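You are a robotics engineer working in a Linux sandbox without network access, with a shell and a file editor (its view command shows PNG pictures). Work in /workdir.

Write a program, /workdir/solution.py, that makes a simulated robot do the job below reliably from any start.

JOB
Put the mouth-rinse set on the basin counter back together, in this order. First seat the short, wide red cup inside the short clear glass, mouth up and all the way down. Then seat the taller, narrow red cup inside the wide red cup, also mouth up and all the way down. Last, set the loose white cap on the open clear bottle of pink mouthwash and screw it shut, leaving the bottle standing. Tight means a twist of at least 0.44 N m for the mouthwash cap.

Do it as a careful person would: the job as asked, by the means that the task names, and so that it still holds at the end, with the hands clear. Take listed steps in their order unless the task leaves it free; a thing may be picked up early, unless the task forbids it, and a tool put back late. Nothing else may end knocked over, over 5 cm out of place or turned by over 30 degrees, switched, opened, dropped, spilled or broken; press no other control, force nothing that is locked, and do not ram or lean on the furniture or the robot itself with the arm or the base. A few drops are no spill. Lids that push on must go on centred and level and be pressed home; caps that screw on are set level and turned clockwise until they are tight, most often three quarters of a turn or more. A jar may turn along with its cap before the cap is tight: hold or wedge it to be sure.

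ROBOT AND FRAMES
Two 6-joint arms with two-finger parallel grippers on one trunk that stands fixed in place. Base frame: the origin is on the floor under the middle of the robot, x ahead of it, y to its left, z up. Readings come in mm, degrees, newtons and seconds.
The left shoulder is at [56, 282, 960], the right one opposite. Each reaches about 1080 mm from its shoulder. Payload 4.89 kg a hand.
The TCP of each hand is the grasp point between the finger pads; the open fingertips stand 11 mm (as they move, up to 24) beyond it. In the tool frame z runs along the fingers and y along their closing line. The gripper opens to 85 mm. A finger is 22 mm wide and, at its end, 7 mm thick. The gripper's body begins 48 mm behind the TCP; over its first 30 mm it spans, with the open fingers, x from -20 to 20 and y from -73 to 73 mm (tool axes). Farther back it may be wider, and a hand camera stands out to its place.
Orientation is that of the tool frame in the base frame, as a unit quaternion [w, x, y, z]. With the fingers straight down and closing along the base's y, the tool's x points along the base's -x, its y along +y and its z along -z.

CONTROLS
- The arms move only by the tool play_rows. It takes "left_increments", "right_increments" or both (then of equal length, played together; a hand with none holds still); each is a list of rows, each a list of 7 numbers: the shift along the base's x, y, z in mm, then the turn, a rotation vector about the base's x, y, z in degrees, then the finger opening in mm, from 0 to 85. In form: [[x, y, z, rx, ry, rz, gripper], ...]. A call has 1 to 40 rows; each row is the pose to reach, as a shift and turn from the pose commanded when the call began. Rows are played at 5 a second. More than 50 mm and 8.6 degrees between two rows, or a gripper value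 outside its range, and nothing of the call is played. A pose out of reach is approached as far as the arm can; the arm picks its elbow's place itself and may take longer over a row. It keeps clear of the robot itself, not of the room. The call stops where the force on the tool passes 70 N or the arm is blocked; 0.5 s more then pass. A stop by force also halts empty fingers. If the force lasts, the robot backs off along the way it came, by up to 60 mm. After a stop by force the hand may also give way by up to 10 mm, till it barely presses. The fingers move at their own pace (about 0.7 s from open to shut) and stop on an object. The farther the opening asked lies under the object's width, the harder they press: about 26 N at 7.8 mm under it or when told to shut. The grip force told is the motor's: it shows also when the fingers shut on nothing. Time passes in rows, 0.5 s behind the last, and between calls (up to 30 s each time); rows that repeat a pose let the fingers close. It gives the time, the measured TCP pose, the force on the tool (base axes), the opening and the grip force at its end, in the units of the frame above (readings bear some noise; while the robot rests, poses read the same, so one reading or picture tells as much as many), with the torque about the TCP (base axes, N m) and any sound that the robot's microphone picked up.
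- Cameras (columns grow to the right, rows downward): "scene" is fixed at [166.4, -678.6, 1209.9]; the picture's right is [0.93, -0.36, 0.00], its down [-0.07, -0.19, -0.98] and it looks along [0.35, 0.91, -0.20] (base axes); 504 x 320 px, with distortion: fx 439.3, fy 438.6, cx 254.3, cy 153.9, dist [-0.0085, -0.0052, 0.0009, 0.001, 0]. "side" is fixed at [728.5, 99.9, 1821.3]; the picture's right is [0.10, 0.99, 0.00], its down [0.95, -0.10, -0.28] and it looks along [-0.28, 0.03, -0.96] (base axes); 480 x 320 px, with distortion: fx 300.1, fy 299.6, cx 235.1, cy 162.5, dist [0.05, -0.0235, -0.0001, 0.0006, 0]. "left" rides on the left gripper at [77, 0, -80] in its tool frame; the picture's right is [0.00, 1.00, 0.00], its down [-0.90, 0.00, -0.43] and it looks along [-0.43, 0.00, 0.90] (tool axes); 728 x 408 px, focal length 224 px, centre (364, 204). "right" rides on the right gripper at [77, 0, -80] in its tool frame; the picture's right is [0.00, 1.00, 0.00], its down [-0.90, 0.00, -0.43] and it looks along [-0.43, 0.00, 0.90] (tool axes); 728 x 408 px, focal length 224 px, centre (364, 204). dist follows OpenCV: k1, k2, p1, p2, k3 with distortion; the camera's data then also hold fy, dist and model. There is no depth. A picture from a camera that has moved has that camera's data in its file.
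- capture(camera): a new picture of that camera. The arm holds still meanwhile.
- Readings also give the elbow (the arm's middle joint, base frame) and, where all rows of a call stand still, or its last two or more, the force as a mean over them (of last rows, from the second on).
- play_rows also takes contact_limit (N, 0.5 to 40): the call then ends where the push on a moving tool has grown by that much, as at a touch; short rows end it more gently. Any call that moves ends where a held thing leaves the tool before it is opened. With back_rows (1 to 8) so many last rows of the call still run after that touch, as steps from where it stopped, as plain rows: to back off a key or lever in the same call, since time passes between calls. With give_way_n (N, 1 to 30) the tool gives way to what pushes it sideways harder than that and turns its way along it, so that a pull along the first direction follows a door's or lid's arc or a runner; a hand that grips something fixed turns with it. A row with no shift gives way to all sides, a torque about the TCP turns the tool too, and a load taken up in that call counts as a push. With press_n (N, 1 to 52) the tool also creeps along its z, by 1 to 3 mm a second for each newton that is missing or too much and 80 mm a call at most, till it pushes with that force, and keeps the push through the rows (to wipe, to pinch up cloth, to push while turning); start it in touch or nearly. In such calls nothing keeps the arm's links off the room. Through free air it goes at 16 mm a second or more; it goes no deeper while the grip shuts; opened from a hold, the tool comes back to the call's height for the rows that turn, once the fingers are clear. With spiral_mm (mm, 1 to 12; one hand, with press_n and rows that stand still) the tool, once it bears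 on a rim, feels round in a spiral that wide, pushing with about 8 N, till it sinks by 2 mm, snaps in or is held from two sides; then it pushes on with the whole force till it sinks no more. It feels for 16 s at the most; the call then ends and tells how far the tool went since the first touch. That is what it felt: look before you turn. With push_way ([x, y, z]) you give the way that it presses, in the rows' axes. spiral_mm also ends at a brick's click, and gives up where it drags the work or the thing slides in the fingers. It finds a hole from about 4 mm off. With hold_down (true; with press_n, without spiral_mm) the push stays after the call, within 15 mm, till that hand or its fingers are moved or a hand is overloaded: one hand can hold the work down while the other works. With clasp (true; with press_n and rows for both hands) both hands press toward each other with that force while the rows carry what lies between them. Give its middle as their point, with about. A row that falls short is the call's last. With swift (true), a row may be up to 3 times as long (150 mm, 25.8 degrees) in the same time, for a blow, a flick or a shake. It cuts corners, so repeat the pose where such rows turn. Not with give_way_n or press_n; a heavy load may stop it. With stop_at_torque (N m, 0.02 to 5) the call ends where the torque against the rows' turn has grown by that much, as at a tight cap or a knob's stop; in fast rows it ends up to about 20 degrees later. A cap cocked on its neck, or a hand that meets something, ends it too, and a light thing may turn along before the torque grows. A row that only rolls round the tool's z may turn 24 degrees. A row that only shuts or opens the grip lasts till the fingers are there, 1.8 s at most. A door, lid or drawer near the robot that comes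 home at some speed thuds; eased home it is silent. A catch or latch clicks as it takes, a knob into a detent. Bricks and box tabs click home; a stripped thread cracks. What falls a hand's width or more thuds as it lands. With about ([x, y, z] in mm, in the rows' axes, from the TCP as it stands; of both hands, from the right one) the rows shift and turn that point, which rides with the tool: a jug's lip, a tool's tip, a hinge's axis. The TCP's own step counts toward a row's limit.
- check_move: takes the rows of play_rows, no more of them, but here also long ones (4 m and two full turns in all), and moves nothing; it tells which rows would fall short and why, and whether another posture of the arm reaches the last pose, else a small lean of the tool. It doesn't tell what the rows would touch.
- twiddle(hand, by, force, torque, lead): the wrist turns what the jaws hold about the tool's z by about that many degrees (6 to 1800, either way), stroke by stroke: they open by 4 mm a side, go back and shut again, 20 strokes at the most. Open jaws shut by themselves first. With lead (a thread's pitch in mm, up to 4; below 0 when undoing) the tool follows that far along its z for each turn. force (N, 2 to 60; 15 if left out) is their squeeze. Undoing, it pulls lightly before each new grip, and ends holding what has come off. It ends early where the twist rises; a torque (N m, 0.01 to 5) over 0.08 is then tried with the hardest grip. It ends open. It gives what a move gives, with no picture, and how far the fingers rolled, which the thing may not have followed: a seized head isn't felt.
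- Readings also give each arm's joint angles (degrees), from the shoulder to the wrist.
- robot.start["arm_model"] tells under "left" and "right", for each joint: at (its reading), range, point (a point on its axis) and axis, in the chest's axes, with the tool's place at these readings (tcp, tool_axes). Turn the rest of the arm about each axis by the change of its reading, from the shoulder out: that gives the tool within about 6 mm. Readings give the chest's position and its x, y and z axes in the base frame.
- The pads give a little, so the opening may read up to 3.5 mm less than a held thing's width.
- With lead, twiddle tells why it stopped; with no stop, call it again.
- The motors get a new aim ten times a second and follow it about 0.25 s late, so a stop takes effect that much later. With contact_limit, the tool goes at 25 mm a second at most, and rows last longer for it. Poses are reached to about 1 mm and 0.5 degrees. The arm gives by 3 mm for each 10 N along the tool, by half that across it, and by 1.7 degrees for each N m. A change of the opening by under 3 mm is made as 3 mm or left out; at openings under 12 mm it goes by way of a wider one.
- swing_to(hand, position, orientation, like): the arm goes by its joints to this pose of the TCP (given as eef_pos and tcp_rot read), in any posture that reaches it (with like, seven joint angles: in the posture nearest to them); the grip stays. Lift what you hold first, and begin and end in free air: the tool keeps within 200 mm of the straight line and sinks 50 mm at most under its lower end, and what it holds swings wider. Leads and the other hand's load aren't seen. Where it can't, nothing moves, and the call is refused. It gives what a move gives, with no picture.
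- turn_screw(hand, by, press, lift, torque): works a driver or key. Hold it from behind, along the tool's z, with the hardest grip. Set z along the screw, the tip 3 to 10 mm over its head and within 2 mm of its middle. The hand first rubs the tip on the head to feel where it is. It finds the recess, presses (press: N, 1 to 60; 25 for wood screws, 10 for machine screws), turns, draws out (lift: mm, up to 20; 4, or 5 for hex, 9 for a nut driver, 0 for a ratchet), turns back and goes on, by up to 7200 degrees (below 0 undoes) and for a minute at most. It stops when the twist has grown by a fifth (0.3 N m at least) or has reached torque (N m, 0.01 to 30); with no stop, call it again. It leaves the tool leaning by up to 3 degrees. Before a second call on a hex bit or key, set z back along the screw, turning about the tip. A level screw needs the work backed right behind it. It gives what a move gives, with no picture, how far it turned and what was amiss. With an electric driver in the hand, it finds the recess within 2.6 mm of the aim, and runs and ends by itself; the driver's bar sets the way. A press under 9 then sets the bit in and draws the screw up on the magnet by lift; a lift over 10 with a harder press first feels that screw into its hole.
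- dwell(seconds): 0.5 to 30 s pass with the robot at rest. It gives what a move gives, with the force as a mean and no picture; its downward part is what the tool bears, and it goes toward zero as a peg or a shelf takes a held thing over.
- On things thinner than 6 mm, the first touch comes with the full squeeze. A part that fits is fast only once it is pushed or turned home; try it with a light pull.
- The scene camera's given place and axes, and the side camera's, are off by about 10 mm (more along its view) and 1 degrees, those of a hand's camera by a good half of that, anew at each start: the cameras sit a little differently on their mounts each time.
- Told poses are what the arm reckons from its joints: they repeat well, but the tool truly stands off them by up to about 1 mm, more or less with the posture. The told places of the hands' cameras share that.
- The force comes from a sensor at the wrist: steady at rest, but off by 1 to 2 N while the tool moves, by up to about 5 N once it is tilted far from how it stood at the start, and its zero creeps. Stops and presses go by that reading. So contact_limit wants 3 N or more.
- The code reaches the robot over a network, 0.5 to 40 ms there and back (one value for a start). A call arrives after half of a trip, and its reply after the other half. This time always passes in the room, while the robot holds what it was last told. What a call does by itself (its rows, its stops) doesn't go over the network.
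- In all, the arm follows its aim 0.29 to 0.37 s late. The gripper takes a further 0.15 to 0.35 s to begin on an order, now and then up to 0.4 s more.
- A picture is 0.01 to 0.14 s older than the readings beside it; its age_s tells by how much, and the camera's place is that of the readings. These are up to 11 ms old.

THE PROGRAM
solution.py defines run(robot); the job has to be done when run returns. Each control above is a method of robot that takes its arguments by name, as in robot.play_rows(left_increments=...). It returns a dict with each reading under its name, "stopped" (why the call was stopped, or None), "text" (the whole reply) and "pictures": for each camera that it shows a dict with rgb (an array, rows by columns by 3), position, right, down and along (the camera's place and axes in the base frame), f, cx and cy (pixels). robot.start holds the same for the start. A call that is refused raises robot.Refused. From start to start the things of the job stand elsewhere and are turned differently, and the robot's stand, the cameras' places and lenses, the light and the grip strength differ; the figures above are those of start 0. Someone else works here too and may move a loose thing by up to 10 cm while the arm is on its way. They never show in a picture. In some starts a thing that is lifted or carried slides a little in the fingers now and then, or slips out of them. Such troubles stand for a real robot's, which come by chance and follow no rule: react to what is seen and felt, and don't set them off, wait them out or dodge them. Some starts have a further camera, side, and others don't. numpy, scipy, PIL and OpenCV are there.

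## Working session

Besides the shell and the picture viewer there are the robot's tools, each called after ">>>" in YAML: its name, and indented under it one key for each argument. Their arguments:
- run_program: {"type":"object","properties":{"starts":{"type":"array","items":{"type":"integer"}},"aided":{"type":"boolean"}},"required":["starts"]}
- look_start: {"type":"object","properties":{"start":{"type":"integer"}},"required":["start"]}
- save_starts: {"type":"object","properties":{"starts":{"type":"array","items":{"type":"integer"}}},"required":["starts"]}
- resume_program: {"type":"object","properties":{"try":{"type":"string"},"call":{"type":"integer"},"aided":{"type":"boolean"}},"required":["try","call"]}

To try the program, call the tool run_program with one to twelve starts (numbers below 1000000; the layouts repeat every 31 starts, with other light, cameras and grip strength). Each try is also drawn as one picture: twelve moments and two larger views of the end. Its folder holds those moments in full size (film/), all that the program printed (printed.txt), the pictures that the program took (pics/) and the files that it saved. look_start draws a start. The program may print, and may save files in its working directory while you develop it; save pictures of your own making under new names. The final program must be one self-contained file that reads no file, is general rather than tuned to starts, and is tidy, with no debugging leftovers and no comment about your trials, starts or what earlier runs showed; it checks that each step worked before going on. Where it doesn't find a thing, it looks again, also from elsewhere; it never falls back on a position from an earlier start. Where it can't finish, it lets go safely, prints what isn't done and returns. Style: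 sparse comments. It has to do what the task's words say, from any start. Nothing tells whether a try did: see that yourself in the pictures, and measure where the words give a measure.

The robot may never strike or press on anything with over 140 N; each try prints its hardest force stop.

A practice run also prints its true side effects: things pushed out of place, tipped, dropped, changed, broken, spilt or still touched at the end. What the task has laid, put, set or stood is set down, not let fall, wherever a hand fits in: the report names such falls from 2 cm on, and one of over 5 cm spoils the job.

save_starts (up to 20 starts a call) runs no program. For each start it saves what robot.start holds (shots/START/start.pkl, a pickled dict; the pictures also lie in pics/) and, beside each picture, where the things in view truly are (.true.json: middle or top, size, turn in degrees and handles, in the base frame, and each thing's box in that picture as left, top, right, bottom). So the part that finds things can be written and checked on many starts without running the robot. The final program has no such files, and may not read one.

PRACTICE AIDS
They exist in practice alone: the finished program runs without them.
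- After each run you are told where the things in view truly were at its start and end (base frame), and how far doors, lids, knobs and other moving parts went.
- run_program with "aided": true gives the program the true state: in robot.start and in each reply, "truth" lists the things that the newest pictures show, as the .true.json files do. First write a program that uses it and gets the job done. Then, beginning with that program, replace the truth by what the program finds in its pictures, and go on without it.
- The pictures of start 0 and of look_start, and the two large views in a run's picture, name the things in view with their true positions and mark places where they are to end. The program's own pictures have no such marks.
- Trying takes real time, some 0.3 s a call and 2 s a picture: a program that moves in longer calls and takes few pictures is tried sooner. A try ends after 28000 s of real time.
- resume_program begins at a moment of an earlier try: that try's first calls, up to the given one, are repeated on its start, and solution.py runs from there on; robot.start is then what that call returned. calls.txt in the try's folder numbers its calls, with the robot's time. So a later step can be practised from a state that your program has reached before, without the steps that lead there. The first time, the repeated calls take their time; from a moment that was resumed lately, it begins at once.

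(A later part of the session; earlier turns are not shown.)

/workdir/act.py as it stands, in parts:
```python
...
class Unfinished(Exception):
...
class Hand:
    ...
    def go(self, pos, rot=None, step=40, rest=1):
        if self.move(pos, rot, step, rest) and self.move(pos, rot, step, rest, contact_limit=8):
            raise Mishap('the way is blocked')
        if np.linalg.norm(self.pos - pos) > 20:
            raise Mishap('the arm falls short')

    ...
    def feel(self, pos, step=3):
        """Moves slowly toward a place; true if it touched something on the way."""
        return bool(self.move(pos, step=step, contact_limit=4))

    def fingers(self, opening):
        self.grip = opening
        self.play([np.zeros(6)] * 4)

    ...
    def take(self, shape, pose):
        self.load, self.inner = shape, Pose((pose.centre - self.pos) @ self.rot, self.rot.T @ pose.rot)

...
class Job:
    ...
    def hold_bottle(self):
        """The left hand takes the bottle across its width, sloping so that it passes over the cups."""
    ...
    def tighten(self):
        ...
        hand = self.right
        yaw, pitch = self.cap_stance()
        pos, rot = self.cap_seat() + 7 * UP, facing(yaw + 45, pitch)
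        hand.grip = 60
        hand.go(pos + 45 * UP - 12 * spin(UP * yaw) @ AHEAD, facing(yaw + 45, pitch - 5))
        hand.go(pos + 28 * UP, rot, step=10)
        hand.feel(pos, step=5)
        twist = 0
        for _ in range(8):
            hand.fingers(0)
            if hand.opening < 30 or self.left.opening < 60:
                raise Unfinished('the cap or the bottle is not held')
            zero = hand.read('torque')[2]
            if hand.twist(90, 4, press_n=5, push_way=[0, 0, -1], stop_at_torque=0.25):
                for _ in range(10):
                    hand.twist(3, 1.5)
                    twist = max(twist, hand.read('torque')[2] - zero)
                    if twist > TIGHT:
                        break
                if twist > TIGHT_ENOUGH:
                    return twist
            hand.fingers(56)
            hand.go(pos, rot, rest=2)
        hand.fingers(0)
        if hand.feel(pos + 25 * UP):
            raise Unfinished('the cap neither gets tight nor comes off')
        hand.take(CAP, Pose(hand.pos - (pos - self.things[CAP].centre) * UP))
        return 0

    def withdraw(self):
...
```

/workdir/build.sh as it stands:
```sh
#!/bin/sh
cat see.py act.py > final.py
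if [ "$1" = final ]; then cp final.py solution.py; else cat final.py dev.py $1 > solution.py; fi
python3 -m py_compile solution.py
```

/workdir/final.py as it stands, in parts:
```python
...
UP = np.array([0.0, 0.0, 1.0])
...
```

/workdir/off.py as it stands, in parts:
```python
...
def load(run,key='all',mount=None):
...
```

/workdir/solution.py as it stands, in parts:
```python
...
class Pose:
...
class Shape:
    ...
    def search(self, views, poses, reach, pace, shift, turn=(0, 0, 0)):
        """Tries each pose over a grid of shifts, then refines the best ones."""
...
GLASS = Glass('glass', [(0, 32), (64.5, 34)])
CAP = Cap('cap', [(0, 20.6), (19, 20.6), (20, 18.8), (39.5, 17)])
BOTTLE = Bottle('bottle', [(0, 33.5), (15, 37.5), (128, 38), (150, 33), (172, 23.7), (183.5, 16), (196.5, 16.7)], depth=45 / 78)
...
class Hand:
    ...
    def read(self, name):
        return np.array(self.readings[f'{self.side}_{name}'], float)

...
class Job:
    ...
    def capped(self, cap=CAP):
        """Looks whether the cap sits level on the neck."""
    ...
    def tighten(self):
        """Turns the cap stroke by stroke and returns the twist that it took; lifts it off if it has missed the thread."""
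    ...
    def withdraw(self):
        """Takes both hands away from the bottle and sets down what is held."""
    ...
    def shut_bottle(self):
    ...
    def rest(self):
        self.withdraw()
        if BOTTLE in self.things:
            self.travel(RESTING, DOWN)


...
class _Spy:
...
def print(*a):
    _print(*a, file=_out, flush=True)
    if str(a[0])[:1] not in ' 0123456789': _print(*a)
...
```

>>> run_program:
  starts: [93,95,96,97,99,102,104,107]
  aided: true

```text
start 93: the program ran to its end; ended at 391 s after 250 calls; force stops 0; side effects: none; picture: runs/039_start93/film.png
truly, at the start (base frame, mm): wide rinse cup middle [457.0, 0.0, 849.0], turned -113.0 degrees; cup glass top [669.0, 32.0, 829.0], turned -151.0 degrees; tall rinse cup middle [370.0, -20.0, 858.0], turned 135.0 degrees; rinse cup top [457.0, 0.0, 828.0], turned -113.0 degrees; mouthwash bottle middle [780.0, 21.0, 922.0], turned -90.0 degrees; mouthwash cap middle [400.0, 150.0, 844.0], turned -90.0 degrees; sprayer head middle [418.0, 670.0, 1083.0], turned -128.0 degrees; faucet lever middle [790.0, 325.0, 928.0], turned to -0.0 degrees (shut 0.0, open 28.0); bathroom cleaner trigger middle [434.0, 691.0, 1075.0], turned to -0.0 degrees (shut 0.0, open 20.0); face wash pump middle [833.0, 119.0, 1021.0], slid to -0.0 (shut 0.0, open 8.0); hand soap pump middle [706.0, 616.0, 1024.0], slid to -0.0 (shut 0.0, open 14.0); towel ring top [296.0, 691.0, 1147.0], turned -90.0 degrees; face wash pump collar middle [837.0, 119.0, 989.0], turned -18.0 degrees; faucet temperature swivel middle [807.0, 325.0, 899.0], turned to -0.0 degrees (shut -45.0, open 45.0)
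truly, at the end (base frame, mm): wide rinse cup middle [670.0, 32.0, 854.0], turned -111.0 degrees; cup glass top [669.0, 32.0, 829.0], turned -151.0 degrees; tall rinse cup middle [669.0, 33.0, 867.0], turned 134.0 degrees; rinse cup top [670.0, 32.0, 833.0], turned -111.0 degrees; mouthwash bottle middle [783.0, 20.0, 922.0], turned -87.0 degrees; towel ring top [296.0, 691.0, 1147.0], turned -90.0 degrees; sprayer head middle [418.0, 670.0, 1083.0], turned -128.0 degrees; ribbed fingertip towel middle [299.0, 691.0, 1071.0], its own corners [[227.0, 695.0, 980.0], [368.0, 690.0, 986.0], [367.0, 703.0, 985.0], [225.0, 700.0, 984.0]], 12% lying open; bathroom cleaner trigger middle [434.0, 691.0, 1075.0], turned to -0.0 degrees (shut 0.0, open 20.0); mouthwash cap middle [783.0, 20.0, 1028.0], turned 78.0 degrees; short glass middle [669.0, 32.0, 857.0], turned -151.0 degrees; foam soap pump middle [823.0, -165.0, 980.0], slid to -0.0 (shut 0.0, open 7.0); foam soap pump collar middle [826.0, -162.0, 949.0], turned -90.0 degrees
truly, parts that move: faucet lever turns from 0 (shut) to 28 (open) degrees: -0 at the start, -0 to -0 on the way, -0 at the end; bathroom cleaner trigger turns from 0 (shut) to 20 (open) degrees: -0 at the start, -0 to -0 on the way, -0 at the end; face wash pump slides from 0 (shut) to 8 (open) mm: -0 at the start, -0 to -0 on the way, -0 at the end; hand soap pump slides from 0 (shut) to 14 (open) mm: -0 at the start, -0 to -0 on the way, -0 at the end; faucet temperature swivel turns from -45 (shut) to 45 (open) degrees: -0 at the start, -0 to -0 on the way, -0 at the end; foam soap pump slides from 0 (shut) to 7 (open) mm: -0 at the start, -0 to -0 on the way, -0 at the end; paper holder arm turns from 0 (shut) to 90 (open) degrees: 0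 at the start, 0 to 0 on the way, 0 at the end; drain lift rod slides from 0 (shut) to 22 (open) mm: -0 at the start, -0 to -0 on the way, -0 at the end
Looking again, since the cap does not go onto the neck.
The cap is shut with 0.62 N m.

start 95: the program ran to its end; ended at 280 s after 174 calls; force stops 0; side effects: none; picture: runs/039_start95/film.png
truly, at the start (base frame, mm): wide rinse cup middle [455.0, -69.0, 849.0], turned -73.0 degrees; cup glass top [775.0, -25.0, 829.0], turned 125.0 degrees; tall rinse cup middle [628.0, -46.0, 858.0], turned -72.0 degrees; rinse cup top [455.0, -69.0, 828.0], turned -73.0 degrees; mouthwash bottle middle [830.0, -162.0, 922.0], turned -90.0 degrees; mouthwash cap middle [450.0, 50.0, 844.0], turned -90.0 degrees
truly, at the end (base frame, mm): wide rinse cup middle [775.0, -24.0, 854.0], turned -89.0 degrees; cup glass top [775.0, -25.0, 829.0], turned 125.0 degrees; tall rinse cup middle [775.0, -24.0, 867.0], turned -69.0 degrees; rinse cup top [775.0, -24.0, 833.0], turned -89.0 degrees; mouthwash bottle middle [829.0, -160.0, 922.0], turned -89.0 degrees; towel ring top [346.0, 591.0, 1147.0], turned -90.0 degrees; ribbed fingertip towel middle [349.0, 591.0, 1071.0], its own corners [[277.0, 595.0, 980.0], [418.0, 590.0, 986.0], [417.0, 603.0, 985.0], [275.0, 600.0, 984.0]], 12% lying open; sprayer head middle [468.0, 570.0, 1083.0], turned -128.0 degrees; bathroom cleaner trigger middle [484.0, 591.0, 1075.0], turned to -0.0 degrees (shut 0.0, open 20.0); mouthwash cap middle [829.0, -160.0, 1031.0], turned -75.0 degrees; short glass middle [775.0, -25.0, 857.0], turned 125.0 degrees
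truly, parts that move: bathroom cleaner trigger turns from 0 (shut) to 20 (open) degrees: -0 at the start, -0 to -0 on the way, -0 at the end; face wash pump slides from 0 (shut) to 8 (open) mm: -0 at the start, -0 to -0 on the way, -0 at the end; faucet lever turns from 0 (shut) to 28 (open) degrees: -0 at the start, -0 to -0 on the way, -0 at the end; faucet temperature swivel turns from -45 (shut) to 45 (open) degrees: -0 at the start, -0 to -0 on the way, -0 at the end; foam soap pump slides from 0 (shut) to 7 (open) mm: -0 at the start, -0 to -0 on the way, -0 at the end; drain lift rod slides from 0 (shut) to 22 (open) mm: -0 at the start, -0 to -0 on the way, -0 at the end; hand soap pump slides from 0 (shut) to 14 (open) mm: -0 at the start, -0 to -0 on the way, -0 at the end; flush lever turns from 0 (shut) to 30 (open) degrees: -0 at the start, -0 to -0 on the way, -0 at the end
Stopped, since the cap neither gets tight nor comes off. Not done: shut the bottle, check the cups.

start 96: the program ran to its end; ended at 381 s after 231 calls; force stops 0; side effects: none; picture: runs/039_start96/film.png
truly, at the start (base frame, mm): wide rinse cup middle [374.0, 29.0, 849.0], turned 91.0 degrees; cup glass top [473.0, 73.0, 829.0], turned 108.0 degrees; tall rinse cup middle [441.0, -25.0, 858.0], turned 92.0 degrees; rinse cup top [374.0, 29.0, 828.0], turned 91.0 degrees; mouthwash bottle middle [748.0, -20.0, 922.0], turned -90.0 degrees; foam soap pump middle [791.0, -206.0, 980.0], slid to -0.0 (shut 0.0, open 7.0); foam soap pump collar middle [794.0, -203.0, 949.0], turned -90.0 degrees; face wash pump middle [833.0, 119.0, 1021.0], slid to -0.0 (shut 0.0, open 8.0); mouthwash cap middle [400.0, 150.0, 844.0], turned -90.0 degrees; short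 glass middle [473.0, 73.0, 857.0], turned 108.0 degrees; face wash pump collar middle [837.0, 119.0, 989.0], turned -18.0 degrees; faucet lever middle [790.0, 325.0, 928.0], turned to -0.0 degrees (shut 0.0, open 28.0); foam soap dispenser middle [794.0, -203.0, 883.0], turned -90.0 degrees; faucet temperature swivel middle [807.0, 325.0, 899.0], turned to -0.0 degrees (shut -45.0, open 45.0)
truly, at the end (base frame, mm): wide rinse cup middle [473.0, 73.0, 854.0], turned 91.0 degrees; cup glass top [473.0, 73.0, 829.0], turned 108.0 degrees; tall rinse cup middle [473.0, 72.0, 867.0], turned 91.0 degrees; rinse cup top [473.0, 73.0, 833.0], turned 91.0 degrees; mouthwash bottle middle [754.0, -22.0, 922.0], turned -90.0 degrees; towel ring top [296.0, 691.0, 1147.0], turned -90.0 degrees; sprayer head middle [418.0, 670.0, 1083.0], turned -128.0 degrees; mouthwash cap middle [754.0, -22.0, 1028.0], turned 60.0 degrees; short glass middle [473.0, 73.0, 857.0], turned 108.0 degrees; ribbed fingertip towel middle [299.0, 691.0, 1071.0], its own corners [[227.0, 695.0, 980.0], [368.0, 690.0, 986.0], [367.0, 703.0, 985.0], [225.0, 700.0, 984.0]], 12% lying open; foam soap pump middle [791.0, -206.0, 980.0], slid to -0.0 (shut 0.0, open 7.0); bathroom cleaner trigger middle [434.0, 691.0, 1075.0], turned to -0.0 degrees (shut 0.0, open 20.0); foam soap pump collar middle [794.0, -203.0, 949.0], turned -90.0 degrees; foam soap dispenser middle [794.0, -203.0, 883.0], turned -90.0 degrees
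truly, parts that move: foam soap pump slides from 0 (shut) to 7 (open) mm: -0 at the start, -0 to -0 on the way, -0 at the end; face wash pump slides from 0 (shut) to 8 (open) mm: -0 at the start, -0 to -0 on the way, -0 at the end; faucet lever turns from 0 (shut) to 28 (open) degrees: -0 at the start, -0 to -0 on the way, -0 at the end; faucet temperature swivel turns from -45 (shut) to 45 (open) degrees: -0 at the start, -0 to -0 on the way, -0 at the end; bathroom cleaner trigger turns from 0 (shut) to 20 (open) degrees: -0 at the start, -0 to -0 on the way, -0 at the end; paper holder arm turns from 0 (shut) to 90 (open) degrees: 0 at the start, 0 to 0 on the way, 0 at the end; drain lift rod slides from 0 (shut) to 22 (open) mm: -0 at the start, -0 to -0 on the way, -0 at the end; lotion pump slides from 0 (shut) to 8 (open) mm: -0 at the start, -0 to -0 on the way, -0 at the end
Looking again, since the cap has slid too far in the fingers.
The cap is shut with 0.63 N m.

start 97: the program ran to its end; ended at 311 s after 193 calls; force stops 0; side effects: none; picture: runs/039_start97/film.png
truly, at the start (base frame, mm): wide rinse cup middle [442.0, -38.0, 849.0], turned -144.0 degrees; cup glass top [596.0, -64.0, 829.0], turned 29.0 degrees; tall rinse cup middle [355.0, -52.0, 858.0], turned 117.0 degrees; rinse cup top [442.0, -38.0, 828.0], turned -144.0 degrees; mouthwash bottle middle [780.0, -28.0, 922.0], turned -90.0 degrees; mouthwash cap middle [400.0, 100.0, 844.0], turned -90.0 degrees; faucet lever middle [790.0, 275.0, 928.0], turned to -0.0 degrees (shut 0.0, open 28.0); foam soap pump middle [823.0, -214.0, 980.0], slid to -0.0 (shut 0.0, open 7.0); face wash pump middle [833.0, 69.0, 1021.0], slid to -0.0 (shut 0.0, open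 8.0); sprayer head middle [418.0, 620.0, 1083.0], turned -128.0 degrees; short glass middle [596.0, -64.0, 857.0], turned 29.0 degrees; face wash pump collar middle [837.0, 69.0, 989.0], turned -18.0 degrees; foam soap pump collar middle [826.0, -211.0, 949.0], turned -90.0 degrees; faucet temperature swivel middle [807.0, 275.0, 899.0], turned to -0.0 degrees (shut -45.0, open 45.0); hand soap pump middle [706.0, 566.0, 1024.0], slid to -0.0 (shut 0.0, open 14.0); bathroom cleaner trigger middle [434.0, 641.0, 1075.0], turned to -0.0 degrees (shut 0.0, open 20.0)
truly, at the end (base frame, mm): wide rinse cup middle [594.0, -64.0, 854.0], turned -148.0 degrees; cup glass top [596.0, -64.0, 829.0], turned 29.0 degrees; tall rinse cup middle [595.0, -63.0, 867.0], turned 119.0 degrees; rinse cup top [594.0, -64.0, 833.0], turned -148.0 degrees; mouthwash bottle middle [779.0, -25.0, 922.0], turned -93.0 degrees; towel ring top [296.0, 641.0, 1147.0], turned -90.0 degrees; sprayer head middle [418.0, 620.0, 1083.0], turned -128.0 degrees; short glass middle [596.0, -64.0, 857.0], turned 29.0 degrees; ribbed fingertip towel middle [299.0, 641.0, 1071.0], its own corners [[227.0, 645.0, 980.0], [368.0, 640.0, 986.0], [367.0, 653.0, 985.0], [225.0, 650.0, 984.0]], 12% lying open; bathroom cleaner trigger middle [434.0, 641.0, 1075.0], turned to -0.0 degrees (shut 0.0, open 20.0); mouthwash cap middle [779.0, -25.0, 1031.0], turned -66.0 degrees; foam soap pump middle [823.0, -214.0, 980.0], slid to -0.0 (shut 0.0, open 7.0); foam soap pump collar middle [826.0, -211.0, 949.0], turned -90.0 degrees
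truly, parts that move: faucet lever turns from 0 (shut) to 28 (open) degrees: -0 at the start, -0 to -0 on the way, -0 at the end; foam soap pump slides from 0 (shut) to 7 (open) mm: -0 at the start, -0 to -0 on the way, -0 at the end; face wash pump slides from 0 (shut) to 8 (open) mm: -0 at the start, -0 to -0 on the way, -0 at the end; faucet temperature swivel turns from -45 (shut) to 45 (open) degrees: -0 at the start, -0 to -0 on the way, -0 at the end; hand soap pump slides from 0 (shut) to 14 (open) mm: -0 at the start, -0 to -0 on the way, -0 at the end; bathroom cleaner trigger turns from 0 (shut) to 20 (open) degrees: -0 at the start, -0 to -0 on the way, -0 at the end; paper holder arm turns from 0 (shut) to 90 (open) degrees: 0 at the start, 0 to 0 on the way, 0 at the end; drain lift rod slides from 0 (shut) to 22 (open) mm: -0 at the start, -0 to -0 on the way, -0 at the end
Looking again, since the wide cup is not in the hand.
Stopped, since the cap neither gets tight nor comes off. Not done: shut the bottle, check the cups.

start 99: the program ran to its end; ended at 385 s after 231 calls; force stops 0; side effects: none; picture: runs/039_start99/film.png
truly, at the start (base frame, mm): wide rinse cup middle [460.0, 45.0, 849.0], turned -46.0 degrees; cup glass top [644.0, -4.0, 829.0], turned 138.0 degrees; tall rinse cup middle [712.0, 91.0, 858.0], turned -85.0 degrees; rinse cup top [460.0, 45.0, 828.0], turned -46.0 degrees; mouthwash bottle middle [780.0, 11.0, 922.0], turned -90.0 degrees; foam soap pump middle [823.0, -175.0, 980.0], slid to -0.0 (shut 0.0, open 7.0); foam soap pump collar middle [826.0, -172.0, 949.0], turned -90.0 degrees; short glass middle [644.0, -4.0, 857.0], turned 138.0 degrees; sprayer head middle [418.0, 670.0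, 1083.0], turned -128.0 degrees; towel ring top [296.0, 691.0, 1147.0], turned -90.0 degrees; bathroom cleaner trigger middle [434.0, 691.0, 1075.0], turned to -0.0 degrees (shut 0.0, open 20.0); mouthwash cap middle [400.0, 150.0, 844.0], turned -90.0 degrees; foam soap dispenser middle [826.0, -172.0, 883.0], turned -90.0 degrees; face wash pump middle [833.0, 119.0, 1021.0], slid to -0.0 (shut 0.0, open 8.0)
truly, at the end (base frame, mm): wide rinse cup middle [643.0, -5.0, 854.0], turned -45.0 degrees; cup glass top [644.0, -4.0, 829.0], turned 138.0 degrees; tall rinse cup middle [643.0, -4.0, 867.0], turned -85.0 degrees; rinse cup top [643.0, -5.0, 833.0], turned -45.0 degrees; mouthwash bottle middle [777.0, 16.0, 922.0], turned -90.0 degrees; towel ring top [296.0, 691.0, 1147.0], turned -90.0 degrees; sprayer head middle [418.0, 670.0, 1083.0], turned -128.0 degrees; ribbed fingertip towel middle [299.0, 691.0, 1071.0], its own corners [[227.0, 695.0, 980.0], [368.0, 690.0, 986.0], [367.0, 703.0, 985.0], [225.0, 700.0, 984.0]], 12% lying open; short glass middle [644.0, -4.0, 857.0], turned 138.0 degrees; mouthwash cap middle [777.0, 16.0, 1028.0], turned 91.0 degrees; bathroom cleaner trigger middle [434.0, 691.0, 1075.0], turned to -0.0 degrees (shut 0.0, open 20.0); foam soap pump middle [823.0, -175.0, 980.0], slid to -0.0 (shut 0.0, open 7.0); foam soap pump collar middle [826.0, -172.0, 949.0], turned -90.0 degrees
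truly, parts that move: foam soap pump slides from 0 (shut) to 7 (open) mm: -0 at the start, -0 to -0 on the way, -0 at the end; bathroom cleaner trigger turns from 0 (shut) to 20 (open) degrees: -0 at the start, -0 to -0 on the way, -0 at the end; face wash pump slides from 0 (shut) to 8 (open) mm: -0 at the start, -0 to -0 on the way, -0 at the end; faucet lever turns from 0 (shut) to 28 (open) degrees: -0 at the start, -0 to -0 on the way, -0 at the end; faucet temperature swivel turns from -45 (shut) to 45 (open) degrees: -0 at the start, -0 to -0 on the way, -0 at the end; drain lift rod slides from 0 (shut) to 22 (open) mm: -0 at the start, -0 to -0 on the way, -0 at the end; lotion pump slides from 0 (shut) to 8 (open) mm: -0 at the start, -0 to -0 on the way, -0 at the end; hand soap pump slides from 0 (shut) to 14 (open) mm: -0 at the start, -0 to -0 on the way, -0 at the end
Looking again, since the cap has slid too far in the fingers.
The cap is shut with 0.62 N m.

start 102: the program ran to its end; ended at 376 s after 210 calls; force stops 0; side effects: none; picture: runs/039_start102/film.png
truly, at the start (base frame, mm): wide rinse cup middle [415.0, -10.0, 849.0], turned -56.0 degrees; cup glass top [694.0, -13.0, 829.0], turned 36.0 degrees; tall rinse cup middle [550.0, -25.0, 858.0], turned 5.0 degrees; rinse cup top [415.0, -10.0, 828.0], turned -56.0 degrees; mouthwash bottle middle [780.0, -30.0, 922.0], turned -90.0 degrees; foam soap pump middle [823.0, -216.0, 980.0], slid to -0.0 (shut 0.0, open 7.0); foam soap pump collar middle [826.0, -213.0, 949.0], turned -90.0 degrees; mouthwash cap middle [400.0, 100.0, 844.0], turned -90.0 degrees; face wash pump middle [833.0, 69.0, 1021.0], slid to -0.0 (shut 0.0, open 8.0); faucet lever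 middle [790.0, 275.0, 928.0], turned to -0.0 degrees (shut 0.0, open 28.0); face wash pump collar middle [837.0, 69.0, 989.0], turned -18.0 degrees; faucet temperature swivel middle [807.0, 275.0, 899.0], turned to -0.0 degrees (shut -45.0, open 45.0); short glass middle [694.0, -13.0, 857.0], turned 36.0 degrees; foam soap dispenser middle [826.0, -213.0, 883.0], turned -90.0 degrees; face wash bottle middle [837.0, 69.0, 905.0], turned -18.0 degrees; hand soap pump middle [706.0, 566.0, 1024.0], slid to -0.0 (shut 0.0, open 14.0)
truly, at the end (base frame, mm): wide rinse cup middle [693.0, -12.0, 854.0], turned -10.0 degrees; cup glass top [694.0, -13.0, 829.0], turned 36.0 degrees; tall rinse cup middle [693.0, -13.0, 867.0], turned 50.0 degrees; rinse cup top [693.0, -12.0, 833.0], turned -10.0 degrees; mouthwash bottle middle [778.0, -28.0, 922.0], turned -90.0 degrees; towel ring top [296.0, 641.0, 1147.0], turned -90.0 degrees; sprayer head middle [418.0, 620.0, 1083.0], turned -128.0 degrees; ribbed fingertip towel middle [299.0, 641.0, 1071.0], its own corners [[227.0, 645.0, 980.0], [368.0, 640.0, 986.0], [367.0, 653.0, 985.0], [225.0, 650.0, 984.0]], 12% lying open; bathroom cleaner trigger middle [434.0, 641.0, 1075.0], turned to -0.0 degrees (shut 0.0, open 20.0); mouthwash cap middle [778.0, -28.0, 1031.0], turned -64.0 degrees; short glass middle [694.0, -13.0, 857.0], turned 36.0 degrees; foam soap pump middle [823.0, -216.0, 980.0], slid to -0.0 (shut 0.0, open 7.0); foam soap pump collar middle [826.0, -213.0, 949.0], turned -90.0 degrees
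truly, parts that move: foam soap pump slides from 0 (shut) to 7 (open) mm: -0 at the start, -0 to -0 on the way, -0 at the end; face wash pump slides from 0 (shut) to 8 (open) mm: -0 at the start, -0 to -0 on the way, -0 at the end; faucet lever turns from 0 (shut) to 28 (open) degrees: -0 at the start, -0 to -0 on the way, -0 at the end; faucet temperature swivel turns from -45 (shut) to 45 (open) degrees: -0 at the start, -0 to -0 on the way, -0 at the end; hand soap pump slides from 0 (shut) to 14 (open) mm: -0 at the start, -0 to -0 on the way, -0 at the end; bathroom cleaner trigger turns from 0 (shut) to 20 (open) degrees: -0 at the start, -0 to -0 on the way, -0 at the end; drain lift rod slides from 0 (shut) to 22 (open) mm: -0 at the start, -0 to -0 on the way, -0 at the end; lotion pump slides from 0 (shut) to 8 (open) mm: -0 at the start, -0 to -0 on the way, -0 at the end
Stopped, since the cap neither gets tight nor comes off. Not done: shut the bottle, check the cups.

start 104: the program ran to its end; ended at 449 s after 287 calls; force stops 0; side effects: none; picture: runs/039_start104/film.png
truly, at the start (base frame, mm): wide rinse cup middle [306.0, 26.0, 849.0], turned 9.0 degrees; cup glass top [647.0, -65.0, 829.0], turned -31.0 degrees; tall rinse cup middle [496.0, -38.0, 858.0], turned 151.0 degrees; rinse cup top [306.0, 26.0, 828.0], turned 9.0 degrees; mouthwash bottle middle [730.0, -110.0, 922.0], turned -90.0 degrees; foam soap pump middle [773.0, -296.0, 980.0], slid to -0.0 (shut 0.0, open 7.0); foam soap pump collar middle [776.0, -293.0, 949.0], turned -90.0 degrees; face wash pump middle [783.0, 69.0, 1021.0], slid to -0.0 (shut 0.0, open 8.0); mouthwash cap middle [350.0, 100.0, 844.0], turned -90.0 degrees; face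 wash pump collar middle [787.0, 69.0, 989.0], turned -18.0 degrees; short glass middle [647.0, -65.0, 857.0], turned -31.0 degrees; faucet lever middle [740.0, 275.0, 928.0], turned to -0.0 degrees (shut 0.0, open 28.0); foam soap dispenser middle [776.0, -293.0, 883.0], turned -90.0 degrees
truly, at the end (base frame, mm): wide rinse cup middle [646.0, -66.0, 854.0], turned 21.0 degrees; cup glass top [647.0, -65.0, 829.0], turned -31.0 degrees; tall rinse cup middle [646.0, -65.0, 867.0], turned 166.0 degrees; rinse cup top [646.0, -66.0, 833.0], turned 21.0 degrees; mouthwash bottle middle [730.0, -108.0, 922.0], turned -91.0 degrees; towel ring top [246.0, 641.0, 1147.0], turned -90.0 degrees; sprayer head middle [368.0, 620.0, 1083.0], turned -128.0 degrees; mouthwash cap middle [730.0, -108.0, 1028.0], turned 78.0 degrees; ribbed fingertip towel middle [249.0, 641.0, 1071.0], its own corners [[177.0, 645.0, 980.0], [318.0, 640.0, 986.0], [317.0, 653.0, 985.0], [175.0, 650.0, 984.0]], 12% lying open; bathroom cleaner trigger middle [384.0, 641.0, 1075.0], turned to -0.0 degrees (shut 0.0, open 20.0); short glass middle [647.0, -65.0, 857.0], turned -31.0 degrees; foam soap pump middle [773.0, -296.0, 980.0], slid to -0.0 (shut 0.0, open 7.0); foam soap pump collar middle [776.0, -293.0, 949.0], turned -90.0 degrees; face wash pump middle [783.0, 69.0, 1021.0], slid to -0.0 (shut 0.0, open 8.0); face wash pump collar middle [787.0, 69.0, 989.0], turned -18.0 degrees; foam soap dispenser middle [776.0, -293.0, 883.0], turned -90.0 degrees
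truly, parts that move: foam soap pump slides from 0 (shut) to 7 (open) mm: -0 at the start, -0 to -0 on the way, -0 at the end; face wash pump slides from 0 (shut) to 8 (open) mm: -0 at the start, -0 to -0 on the way, -0 at the end; faucet lever turns from 0 (shut) to 28 (open) degrees: -0 at the start, -0 to -0 on the way, -0 at the end; bathroom cleaner trigger turns from 0 (shut) to 20 (open) degrees: -0 at the start, -0 to -0 on the way, -0 at the end; faucet temperature swivel turns from -45 (shut) to 45 (open) degrees: -0 at the start, -0 to -0 on the way, -0 at the end; paper holder arm turns from 0 (shut) to 90 (open) degrees: 0 at the start, 0 to 0 on the way, 0 at the end; lotion pump slides from 0 (shut) to 8 (open) mm: -0 at the start, -0 to -0 on the way, -0 at the end; hand soap pump slides from 0 (shut) to 14 (open) mm: -0 at the start, -0 to -0 on the way, -0 at the end
Looking again, since the wide cup is not where it was.
Looking again, since the cap has slid too far in the fingers.
The cap is shut with 0.67 N m.

start 107: the program ran to its end; ended at 378 s after 228 calls; force stops 0; side effects: none; picture: runs/039_start107/film.png
truly, at the start (base frame, mm): wide rinse cup middle [408.0, -39.0, 849.0], turned 74.0 degrees; cup glass top [636.0, -58.0, 829.0], turned 179.0 degrees; tall rinse cup middle [756.0, -55.0, 858.0], turned -4.0 degrees; rinse cup top [408.0, -39.0, 828.0], turned 74.0 degrees; mouthwash bottle middle [830.0, -27.0, 922.0], turned -90.0 degrees; mouthwash cap middle [450.0, 100.0, 844.0], turned -90.0 degrees; short glass middle [636.0, -58.0, 857.0], turned 179.0 degrees; foam soap pump middle [873.0, -213.0, 980.0], slid to -0.0 (shut 0.0, open 7.0)
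truly, at the end (base frame, mm): wide rinse cup middle [635.0, -58.0, 854.0], turned 74.0 degrees; cup glass top [636.0, -58.0, 829.0], turned 179.0 degrees; tall rinse cup middle [636.0, -59.0, 867.0], turned 37.0 degrees; rinse cup top [635.0, -58.0, 833.0], turned 74.0 degrees; mouthwash bottle middle [836.0, -26.0, 922.0], turned -89.0 degrees; towel ring top [346.0, 641.0, 1147.0], turned -90.0 degrees; ribbed fingertip towel middle [349.0, 641.0, 1071.0], its own corners [[277.0, 645.0, 980.0], [418.0, 640.0, 986.0], [417.0, 653.0, 985.0], [275.0, 650.0, 984.0]], 12% lying open; sprayer head middle [468.0, 620.0, 1083.0], turned -128.0 degrees; short glass middle [636.0, -58.0, 857.0], turned 179.0 degrees; bathroom cleaner trigger middle [484.0, 641.0, 1075.0], turned to -0.0 degrees (shut 0.0, open 20.0); mouthwash cap middle [836.0, -26.0, 1028.0], turned 71.0 degrees
truly, parts that move: foam soap pump slides from 0 (shut) to 7 (open) mm: -0 at the start, -0 to -0 on the way, -0 at the end; bathroom cleaner trigger turns from 0 (shut) to 20 (open) degrees: -0 at the start, -0 to -0 on the way, -0 at the end; face wash pump slides from 0 (shut) to 8 (open) mm: -0 at the start, -0 to -0 on the way, -0 at the end; faucet lever turns from 0 (shut) to 28 (open) degrees: -0 at the start, -0 to -0 on the way, -0 at the end; faucet temperature swivel turns from -45 (shut) to 45 (open) degrees: -0 at the start, -0 to -0 on the way, -0 at the end; drain lift rod slides from 0 (shut) to 22 (open) mm: -0 at the start, -0 to -0 on the way, -0 at the end; paper holder arm turns from 0 (shut) to 90 (open) degrees: 0 at the start, 0 to 0 on the way, 0 at the end; hand soap pump slides from 0 (shut) to 14 (open) mm: -0 at the start, -0 to -0 on the way, -0 at the end
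Looking again, since the cap has slid too far in the fingers.
The cap is shut with 0.61 N m.
```

```bash
cd /workdir && for s in 95 102; do grep -B2 -A1 "tighten" runs/039_start$s/dev.txt | cut -c1-250; done; grep -c DEEPENED runs/039_start102/dev.txt; grep "survey" runs/038_start93/dev.txt | cut -c1-700; sed -n 120,130p runs/038_start93/calls.txt
cat > r93.py <<'E'


def run(robot):
    spy = _Spy(robot); job = Job(spy); spy.job = job
    job.level = 824.0; job.right.mount = np.array(MOUNT); job.right.grip = 70; job.left.grip = 0
    job.things = {GLASS: Pose([669, 32, 856.]), BOTTLE: Pose([781.1, 21.7, 921.3]), CAP: Pose([781.1, 21.7, 1022.6])}
    cap, wide, tall = np.array([[400, 150, 844.], [457, 0, 849], [370, -20, 858]])
    job.spots = [(cap + wide) / 2, cap, wide, tall]
    job.holding_bottle = True
    job.parked = np.array(PARK)
    twist = job.tighten() if job.capped() else 0
    job.withdraw()
    print('first twist', twist)
    job.shut_bottle(); job.rest()
E
python3 - <<'E'
import re,pickle
T=open('/workdir/runs/038_start93/dev.txt').read()
m=[float(x) for x in re.search(r'mount \[(.*?)\]',T)[1].split()]
L=pickle.load(open('/workdir/runs/038_start93/log.pkl','rb'))
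open('/workdir/r93.py','a').write(f"MOUNT = {m}\nPARK = {L[0][3]['left_joint angles']}\n")
E
./build.sh r93.py; tail -3 solution.py
```

```text
   [160] r [829.6, -160.5, 1037.0] F [-0.8, 0.0, 0.1] Tz 0.0 op 40.8 76.8  [829.0, -160.0, 1031.0] 0 -75.0 [829.0, -160.0, 923.0] 0 -89.0
   [161] r [829.6, -160.5, 1037.4] F [-1.0, 0.1, 0.3] Tz 0.01 op 40.8 76.8 row 3 (right hand): the force on the tool changed by as much as  [829.0, -160.0, 1031.0] 0 -75.0 [829.0, -160.0, 923.0] 0 -89.0
255s [161] #39 tighten ! cap [ 829.4 -160.  1029. ] t2 s0.52 err [ 0.4  0.  -2. ] t0
Stopped, since the cap neither gets tight nor comes off. Not done: shut the bottle, check the cups.
   [196] r [780.7, -28.1, 1033.9] F [-0.1, 0.4, 0.5] Tz 0.01 op 41.3 76.7  [781.0, -28.0, 1024.0] 1 -64.0 [778.0, -28.0, 922.0] 0 -91.0
   [197] r [780.7, -28.1, 1038.3] F [-0.5, 0.8, 0.1] Tz 0.0 op 40.8 76.7 row 3 (right hand): the force on the tool changed by as much as  [781.0, -28.0, 1031.0] 1 -64.0 [779.0, -28.0, 923.0] 1 -90.0
353s [197] #43 tighten ! cap [ 781.2  -28.6 1022. ] t1 s0.50 err [ 0.2 -0.6 -9. ] t1
Stopped, since the cap neither gets tight nor comes off. Not done: shut the bottle, check the cups.
1
22s [17] #8 survey  wide cup [456.2  -0.6 848.9] t0 s0.86 err [-0.8 -0.6 -0.1] t0 | tall cup [368.9 -20.6 857.9] t0 s0.92 err [-1.1 -0.6 -0.1] t0 | cap [399.4 149.6 843.9] t0 s0.79 err [-0.6 -0.4 -0.1] t0 | glass [667.8  31.4 856.4] t0 s0.88 err [-1.2 -0.6 -0.6] t0 | bottle [779.7  21.1 922.4] t0 s0.66 err [-0.3  0.1  0.4] t0 | level 824.1346484755721 mount [-1.7 -0.8 -7.2 -0.  -0.4 -0.5]
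120 183.1 s swing_to
121 184.7 s swing_to
122 187.1 s play_rows
123 189.1 s play_rows
124 192.8 s play_rows
125 194.8 s play_rows
126 197.4 s play_rows
127 197.4 s capture
128 199.8 s play_rows
129 199.8 s capture
130 201.3 s play_rows
    job.shut_bottle(); job.rest()
MOUNT = [-1.7, -0.8, -7.2, -0.0, -0.4, -0.5]
PARK = [-35.6, -32.4, 0.0, 85.9, 53.4, 90.0, -35.7]
```

>>> resume_program:
  try: "038_start93"
  call: 125
  aided: true

```text
start 93: the program ran to its end; ended at 488 s after 141 calls; force stops 0; side effects: none; picture: runs/040_start93/film.png
truly, at the start (base frame, mm): wide rinse cup middle [457.0, 0.0, 849.0], turned -113.0 degrees; cup glass top [669.0, 32.0, 829.0], turned -151.0 degrees; tall rinse cup middle [370.0, -20.0, 858.0], turned 135.0 degrees; rinse cup top [457.0, 0.0, 828.0], turned -113.0 degrees; mouthwash bottle middle [780.0, 21.0, 922.0], turned -90.0 degrees; mouthwash cap middle [400.0, 150.0, 844.0], turned -90.0 degrees; sprayer head middle [418.0, 670.0, 1083.0], turned -128.0 degrees; faucet lever middle [790.0, 325.0, 928.0], turned to -0.0 degrees (shut 0.0, open 28.0); bathroom cleaner trigger middle [434.0, 691.0, 1075.0], turned to -0.0 degrees (shut 0.0, open 20.0); face wash pump middle [833.0, 119.0, 1021.0], slid to -0.0 (shut 0.0, open 8.0); hand soap pump middle [706.0, 616.0, 1024.0], slid to -0.0 (shut 0.0, open 14.0); towel ring top [296.0, 691.0, 1147.0], turned -90.0 degrees; face wash pump collar middle [837.0, 119.0, 989.0], turned -18.0 degrees; faucet temperature swivel middle [807.0, 325.0, 899.0], turned to -0.0 degrees (shut -45.0, open 45.0)
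truly, at the end (base frame, mm): wide rinse cup middle [669.0, 32.0, 854.0], turned -111.0 degrees; cup glass top [669.0, 32.0, 829.0], turned -151.0 degrees; tall rinse cup middle [669.0, 31.0, 867.0], turned 134.0 degrees; rinse cup top [669.0, 32.0, 833.0], turned -111.0 degrees; mouthwash bottle middle [775.0, 23.0, 922.0], turned -92.0 degrees; towel ring top [296.0, 691.0, 1147.0], turned -90.0 degrees; sprayer head middle [418.0, 670.0, 1083.0], turned -128.0 degrees; ribbed fingertip towel middle [299.0, 691.0, 1071.0], its own corners [[227.0, 695.0, 980.0], [368.0, 690.0, 986.0], [367.0, 703.0, 985.0], [225.0, 700.0, 984.0]], 12% lying open; mouthwash cap middle [775.0, 23.0, 1028.0], turned 54.0 degrees; bathroom cleaner trigger middle [434.0, 691.0, 1075.0], turned to -0.0 degrees (shut 0.0, open 20.0); short glass middle [669.0, 32.0, 857.0], turned -151.0 degrees; foam soap pump middle [823.0, -165.0, 980.0], slid to -0.0 (shut 0.0, open 7.0); foam soap pump collar middle [826.0, -162.0, 949.0], turned -90.0 degrees
truly, parts that move: faucet lever turns from 0 (shut) to 28 (open) degrees: -0 at the start, -0 to -0 on the way, -0 at the end; bathroom cleaner trigger turns from 0 (shut) to 20 (open) degrees: -0 at the start, -0 to -0 on the way, -0 at the end; face wash pump slides from 0 (shut) to 8 (open) mm: -0 at the start, -0 to -0 on the way, -0 at the end; hand soap pump slides from 0 (shut) to 14 (open) mm: -0 at the start, -0 to -0 on the way, -0 at the end; faucet temperature swivel turns from -45 (shut) to 45 (open) degrees: -0 at the start, -0 to -0 on the way, -0 at the end; foam soap pump slides from 0 (shut) to 7 (open) mm: -0 at the start, -0 to -0 on the way, -0 at the end; drain lift rod slides from 0 (shut) to 22 (open) mm: -0 at the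 start, -0 to -0 on the way, -0 at the end; lotion pump slides from 0 (shut) to 8 (open) mm: -0 at the start, -0 to -0 on the way, -0 at the end
first twist 0
The cap is shut with 0.62 N m.
```

```bash
cd /workdir && python3 - <<'E'
s=open('act.py').read()
def sub(a,b):
    global s
    assert s.count(a)==1,(s.count(a),a)
    s=s.replace(a,b)
sub("""        for _ in range(8):
            hand.fingers(0)
""","""        for stroke in range(1, 13):
            hand.fingers(0)
""")
sub("""            hand.fingers(56)
            hand.go(pos, rot, rest=2)
        hand.fingers(0)
        if hand.feel(pos + 25 * UP):
            raise Unfinished('the cap neither gets tight nor comes off')
        hand.take(CAP, Pose(hand.pos - (pos - self.things[CAP].centre) * UP))
        return 0
""","""            # After each whole turn, a light pull tells whether the thread holds.
            if stroke % 4 == 0 and not hand.feel(pos + 25 * UP):
                hand.take(CAP, Pose(hand.pos - (pos - self.things[CAP].centre) * UP))
                return 0
            hand.fingers(56)
            hand.go(pos, rot, rest=2)
        raise Unfinished('the cap does not get tight')
""")
open('act.py','w').write(s)
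E
sed -n '/def tighten/,/def check_cups/p' act.py
python3 - <<'E'
import re,pickle
T=open('/workdir/runs/039_start102/dev.txt').read()
m=[float(x) for x in re.search(r'mount \[(.*?)\]',T)[1].split()]
L=pickle.load(open('/workdir/runs/039_start102/log.pkl','rb'))
print(re.findall(r'.*hold_bottle.*|.*capped True.*',T))
s=open('/workdir/r93.py').read().split('MOUNT = ')[0]
s=s.replace('[669, 32, 856.]','[694, -13, 856.]').replace('781.1, 21.7','781.2, -28.6').replace('[[400, 150, 844.], [457, 0, 849], [370, -20, 858]]','[[400, 100, 844.], [415, -10, 849], [550, -25, 858]]').replace("job.shut_bottle(); job.rest()","twist or job.shut_bottle(); job.rest()")
open('/workdir/r102.py','w').write(s+f"MOUNT = {m}\nPARK = {L[0][3]['left_joint angles']}\n")
E
./build.sh r102.py
```

```text
    def tighten(self):
        """Turns the cap stroke by stroke and returns the twist that it took; lifts it off if it has missed the thread."""
        hand = self.right
        yaw, pitch = self.cap_stance()
        pos, rot = self.cap_seat() + 7 * UP, facing(yaw + 45, pitch)
        hand.grip = 60
        hand.go(pos + 45 * UP - 12 * spin(UP * yaw) @ AHEAD, facing(yaw + 45, pitch - 5))
        hand.go(pos + 28 * UP, rot, step=10)
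        hand.feel(pos, step=5)
        twist = 0
        for stroke in range(1, 13):
            hand.fingers(0)
            if hand.opening < 30 or self.left.opening < 60:
                raise Unfinished('the cap or the bottle is not held')
            zero = hand.read('torque')[2]
            if hand.twist(90, 4, press_n=5, push_way=[0, 0, -1], stop_at_torque=0.25):
                for _ in range(10):
                    hand.twist(3, 1.5)
                    twist = max(twist, hand.read('torque')[2] - zero)
                    if twist > TIGHT:
                        break
                if twist > TIGHT_ENOUGH:
                    return twist
            # After each whole turn, a light pull tells whether the thread holds.
            if stroke % 4 == 0 and not hand.feel(pos + 25 * UP):
                hand.take(CAP, Pose(hand.pos - (pos - self.things[CAP].centre) * UP))
                return 0
            hand.fingers(56)
            hand.go(pos, rot, rest=2)
        raise Unfinished('the cap does not get tight')

    def withdraw(self):
        """Takes both hands away from the bottle and sets down what is held."""
        hand = self.right
        if self.holding_bottle:
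            if not hand.load:
                hand.fingers(62)
                hand.go(hand.pos + 22 * UP, step=10, rest=0)
            hand.go(hand.pos + [-30, -10, 28], step=15, rest=0)
            hand.go(hand.pos + [-130, -130, 60], facing(0))
            self.free_bottle()
        if hand.load:
            self.put_down()

    def shut_bottle(self):
        for _ in range(3):
            self.attempt(CAP, self.set_cap, self.capped)
            self.hold_bottle()
            twist = self.tighten() if self.capped() else 0
            self.withdraw()
            if twist:
                if not self.capped():
                    raise Unfinished('the cap is not on the bottle')
                print(f'The cap is shut with {twist:.2f} N m.')
                return
            print('Setting the cap on anew, since it has not caught the thread.')
        raise Unfinished('the cap does not get tight')

    def check_cups(self):
['214s [145] #40 capped True cap [ 781.1  -27.8 1021.9] t0 s0.52 err [ 0.1  0.2 -2.1] t0', '231s [153] #40 hold_bottle  ', '240s [160] #43 capped True cap [ 781.2  -28.6 1022. ] t1 s0.50 err [ 0.2 -0.6 -2. ] t0']
```

>>> resume_program:
  try: "039_start102"
  call: 153
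  aided: true

```text
start 102: the program ran to its end; ended at 477 s after 127 calls; force stops 0; side effects: none; picture: runs/041_start102/film.png
truly, at the start (base frame, mm): wide rinse cup middle [415.0, -10.0, 849.0], turned -56.0 degrees; cup glass top [694.0, -13.0, 829.0], turned 36.0 degrees; tall rinse cup middle [550.0, -25.0, 858.0], turned 5.0 degrees; rinse cup top [415.0, -10.0, 828.0], turned -56.0 degrees; mouthwash bottle middle [780.0, -30.0, 922.0], turned -90.0 degrees; foam soap pump middle [823.0, -216.0, 980.0], slid to -0.0 (shut 0.0, open 7.0); foam soap pump collar middle [826.0, -213.0, 949.0], turned -90.0 degrees; mouthwash cap middle [400.0, 100.0, 844.0], turned -90.0 degrees; face wash pump middle [833.0, 69.0, 1021.0], slid to -0.0 (shut 0.0, open 8.0); faucet lever middle [790.0, 275.0, 928.0], turned to -0.0 degrees (shut 0.0, open 28.0); face wash pump collar middle [837.0, 69.0, 989.0], turned -18.0 degrees; faucet temperature swivel middle [807.0, 275.0, 899.0], turned to -0.0 degrees (shut -45.0, open 45.0); short glass middle [694.0, -13.0, 857.0], turned 36.0 degrees; foam soap dispenser middle [826.0, -213.0, 883.0], turned -90.0 degrees; face wash bottle middle [837.0, 69.0, 905.0], turned -18.0 degrees; hand soap pump middle [706.0, 566.0, 1024.0], slid to -0.0 (shut 0.0, open 14.0)
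truly, at the end (base frame, mm): wide rinse cup middle [693.0, -12.0, 854.0], turned -10.0 degrees; cup glass top [694.0, -13.0, 829.0], turned 36.0 degrees; tall rinse cup middle [693.0, -13.0, 867.0], turned 50.0 degrees; rinse cup top [693.0, -12.0, 833.0], turned -10.0 degrees; mouthwash bottle middle [780.0, -31.0, 922.0], turned -92.0 degrees; towel ring top [296.0, 641.0, 1147.0], turned -90.0 degrees; sprayer head middle [418.0, 620.0, 1083.0], turned -128.0 degrees; ribbed fingertip towel middle [299.0, 641.0, 1071.0], its own corners [[227.0, 645.0, 980.0], [368.0, 640.0, 986.0], [367.0, 653.0, 985.0], [225.0, 650.0, 984.0]], 12% lying open; bathroom cleaner trigger middle [434.0, 641.0, 1075.0], turned to -0.0 degrees (shut 0.0, open 20.0); mouthwash cap middle [780.0, -31.0, 1028.0], turned 140.0 degrees; short glass middle [694.0, -13.0, 857.0], turned 36.0 degrees; foam soap pump middle [823.0, -216.0, 980.0], slid to -0.0 (shut 0.0, open 7.0); foam soap pump collar middle [826.0, -213.0, 949.0], turned -90.0 degrees
truly, parts that move: foam soap pump slides from 0 (shut) to 7 (open) mm: -0 at the start, -0 to -0 on the way, -0 at the end; face wash pump slides from 0 (shut) to 8 (open) mm: -0 at the start, -0 to -0 on the way, -0 at the end; faucet lever turns from 0 (shut) to 28 (open) degrees: -0 at the start, -0 to -0 on the way, -0 at the end; faucet temperature swivel turns from -45 (shut) to 45 (open) degrees: -0 at the start, -0 to -0 on the way, -0 at the end; hand soap pump slides from 0 (shut) to 14 (open) mm: -0 at the start, -0 to -0 on the way, -0 at the end; bathroom cleaner trigger turns from 0 (shut) to 20 (open) degrees: -0 at the start, -0 to -0 on the way, -0 at the end; drain lift rod slides from 0 (shut) to 22 (open) mm: -0 at the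 start, -0 to -0 on the way, -0 at the end; lotion pump slides from 0 (shut) to 8 (open) mm: -0 at the start, -0 to -0 on the way, -0 at the end
first twist 0
The cap is shut with 0.62 N m.
```

```bash
cd /workdir && ./build.sh final && cp solution.py final_v6.py && grep -n "load_seen\|truth\|pickle" solution.py; grep -n "#" solution.py
```

```text
344:# Balls (x, y, z, radius) in the tool frame: the gripper's body, its camera, and the box opposite the camera.
348:# Shift ahead, yaw, pitch and distance of each view of a sweep.
354:# The opening that holds a cup from inside, and how high its foot stands once it is nested.
506:    # Moving about
520:            # In the basin, the floor rises all round and the tap reaches in over the way down.
564:    # Finding things
604:            # What seems to lie well behind the bottle is in the mirror.
664:    # Handling
798:    # The cups
854:    # The cap
888:        # The way leads round the cups, not over them.
972:            # After each whole turn, a light pull tells whether the thread holds.
```

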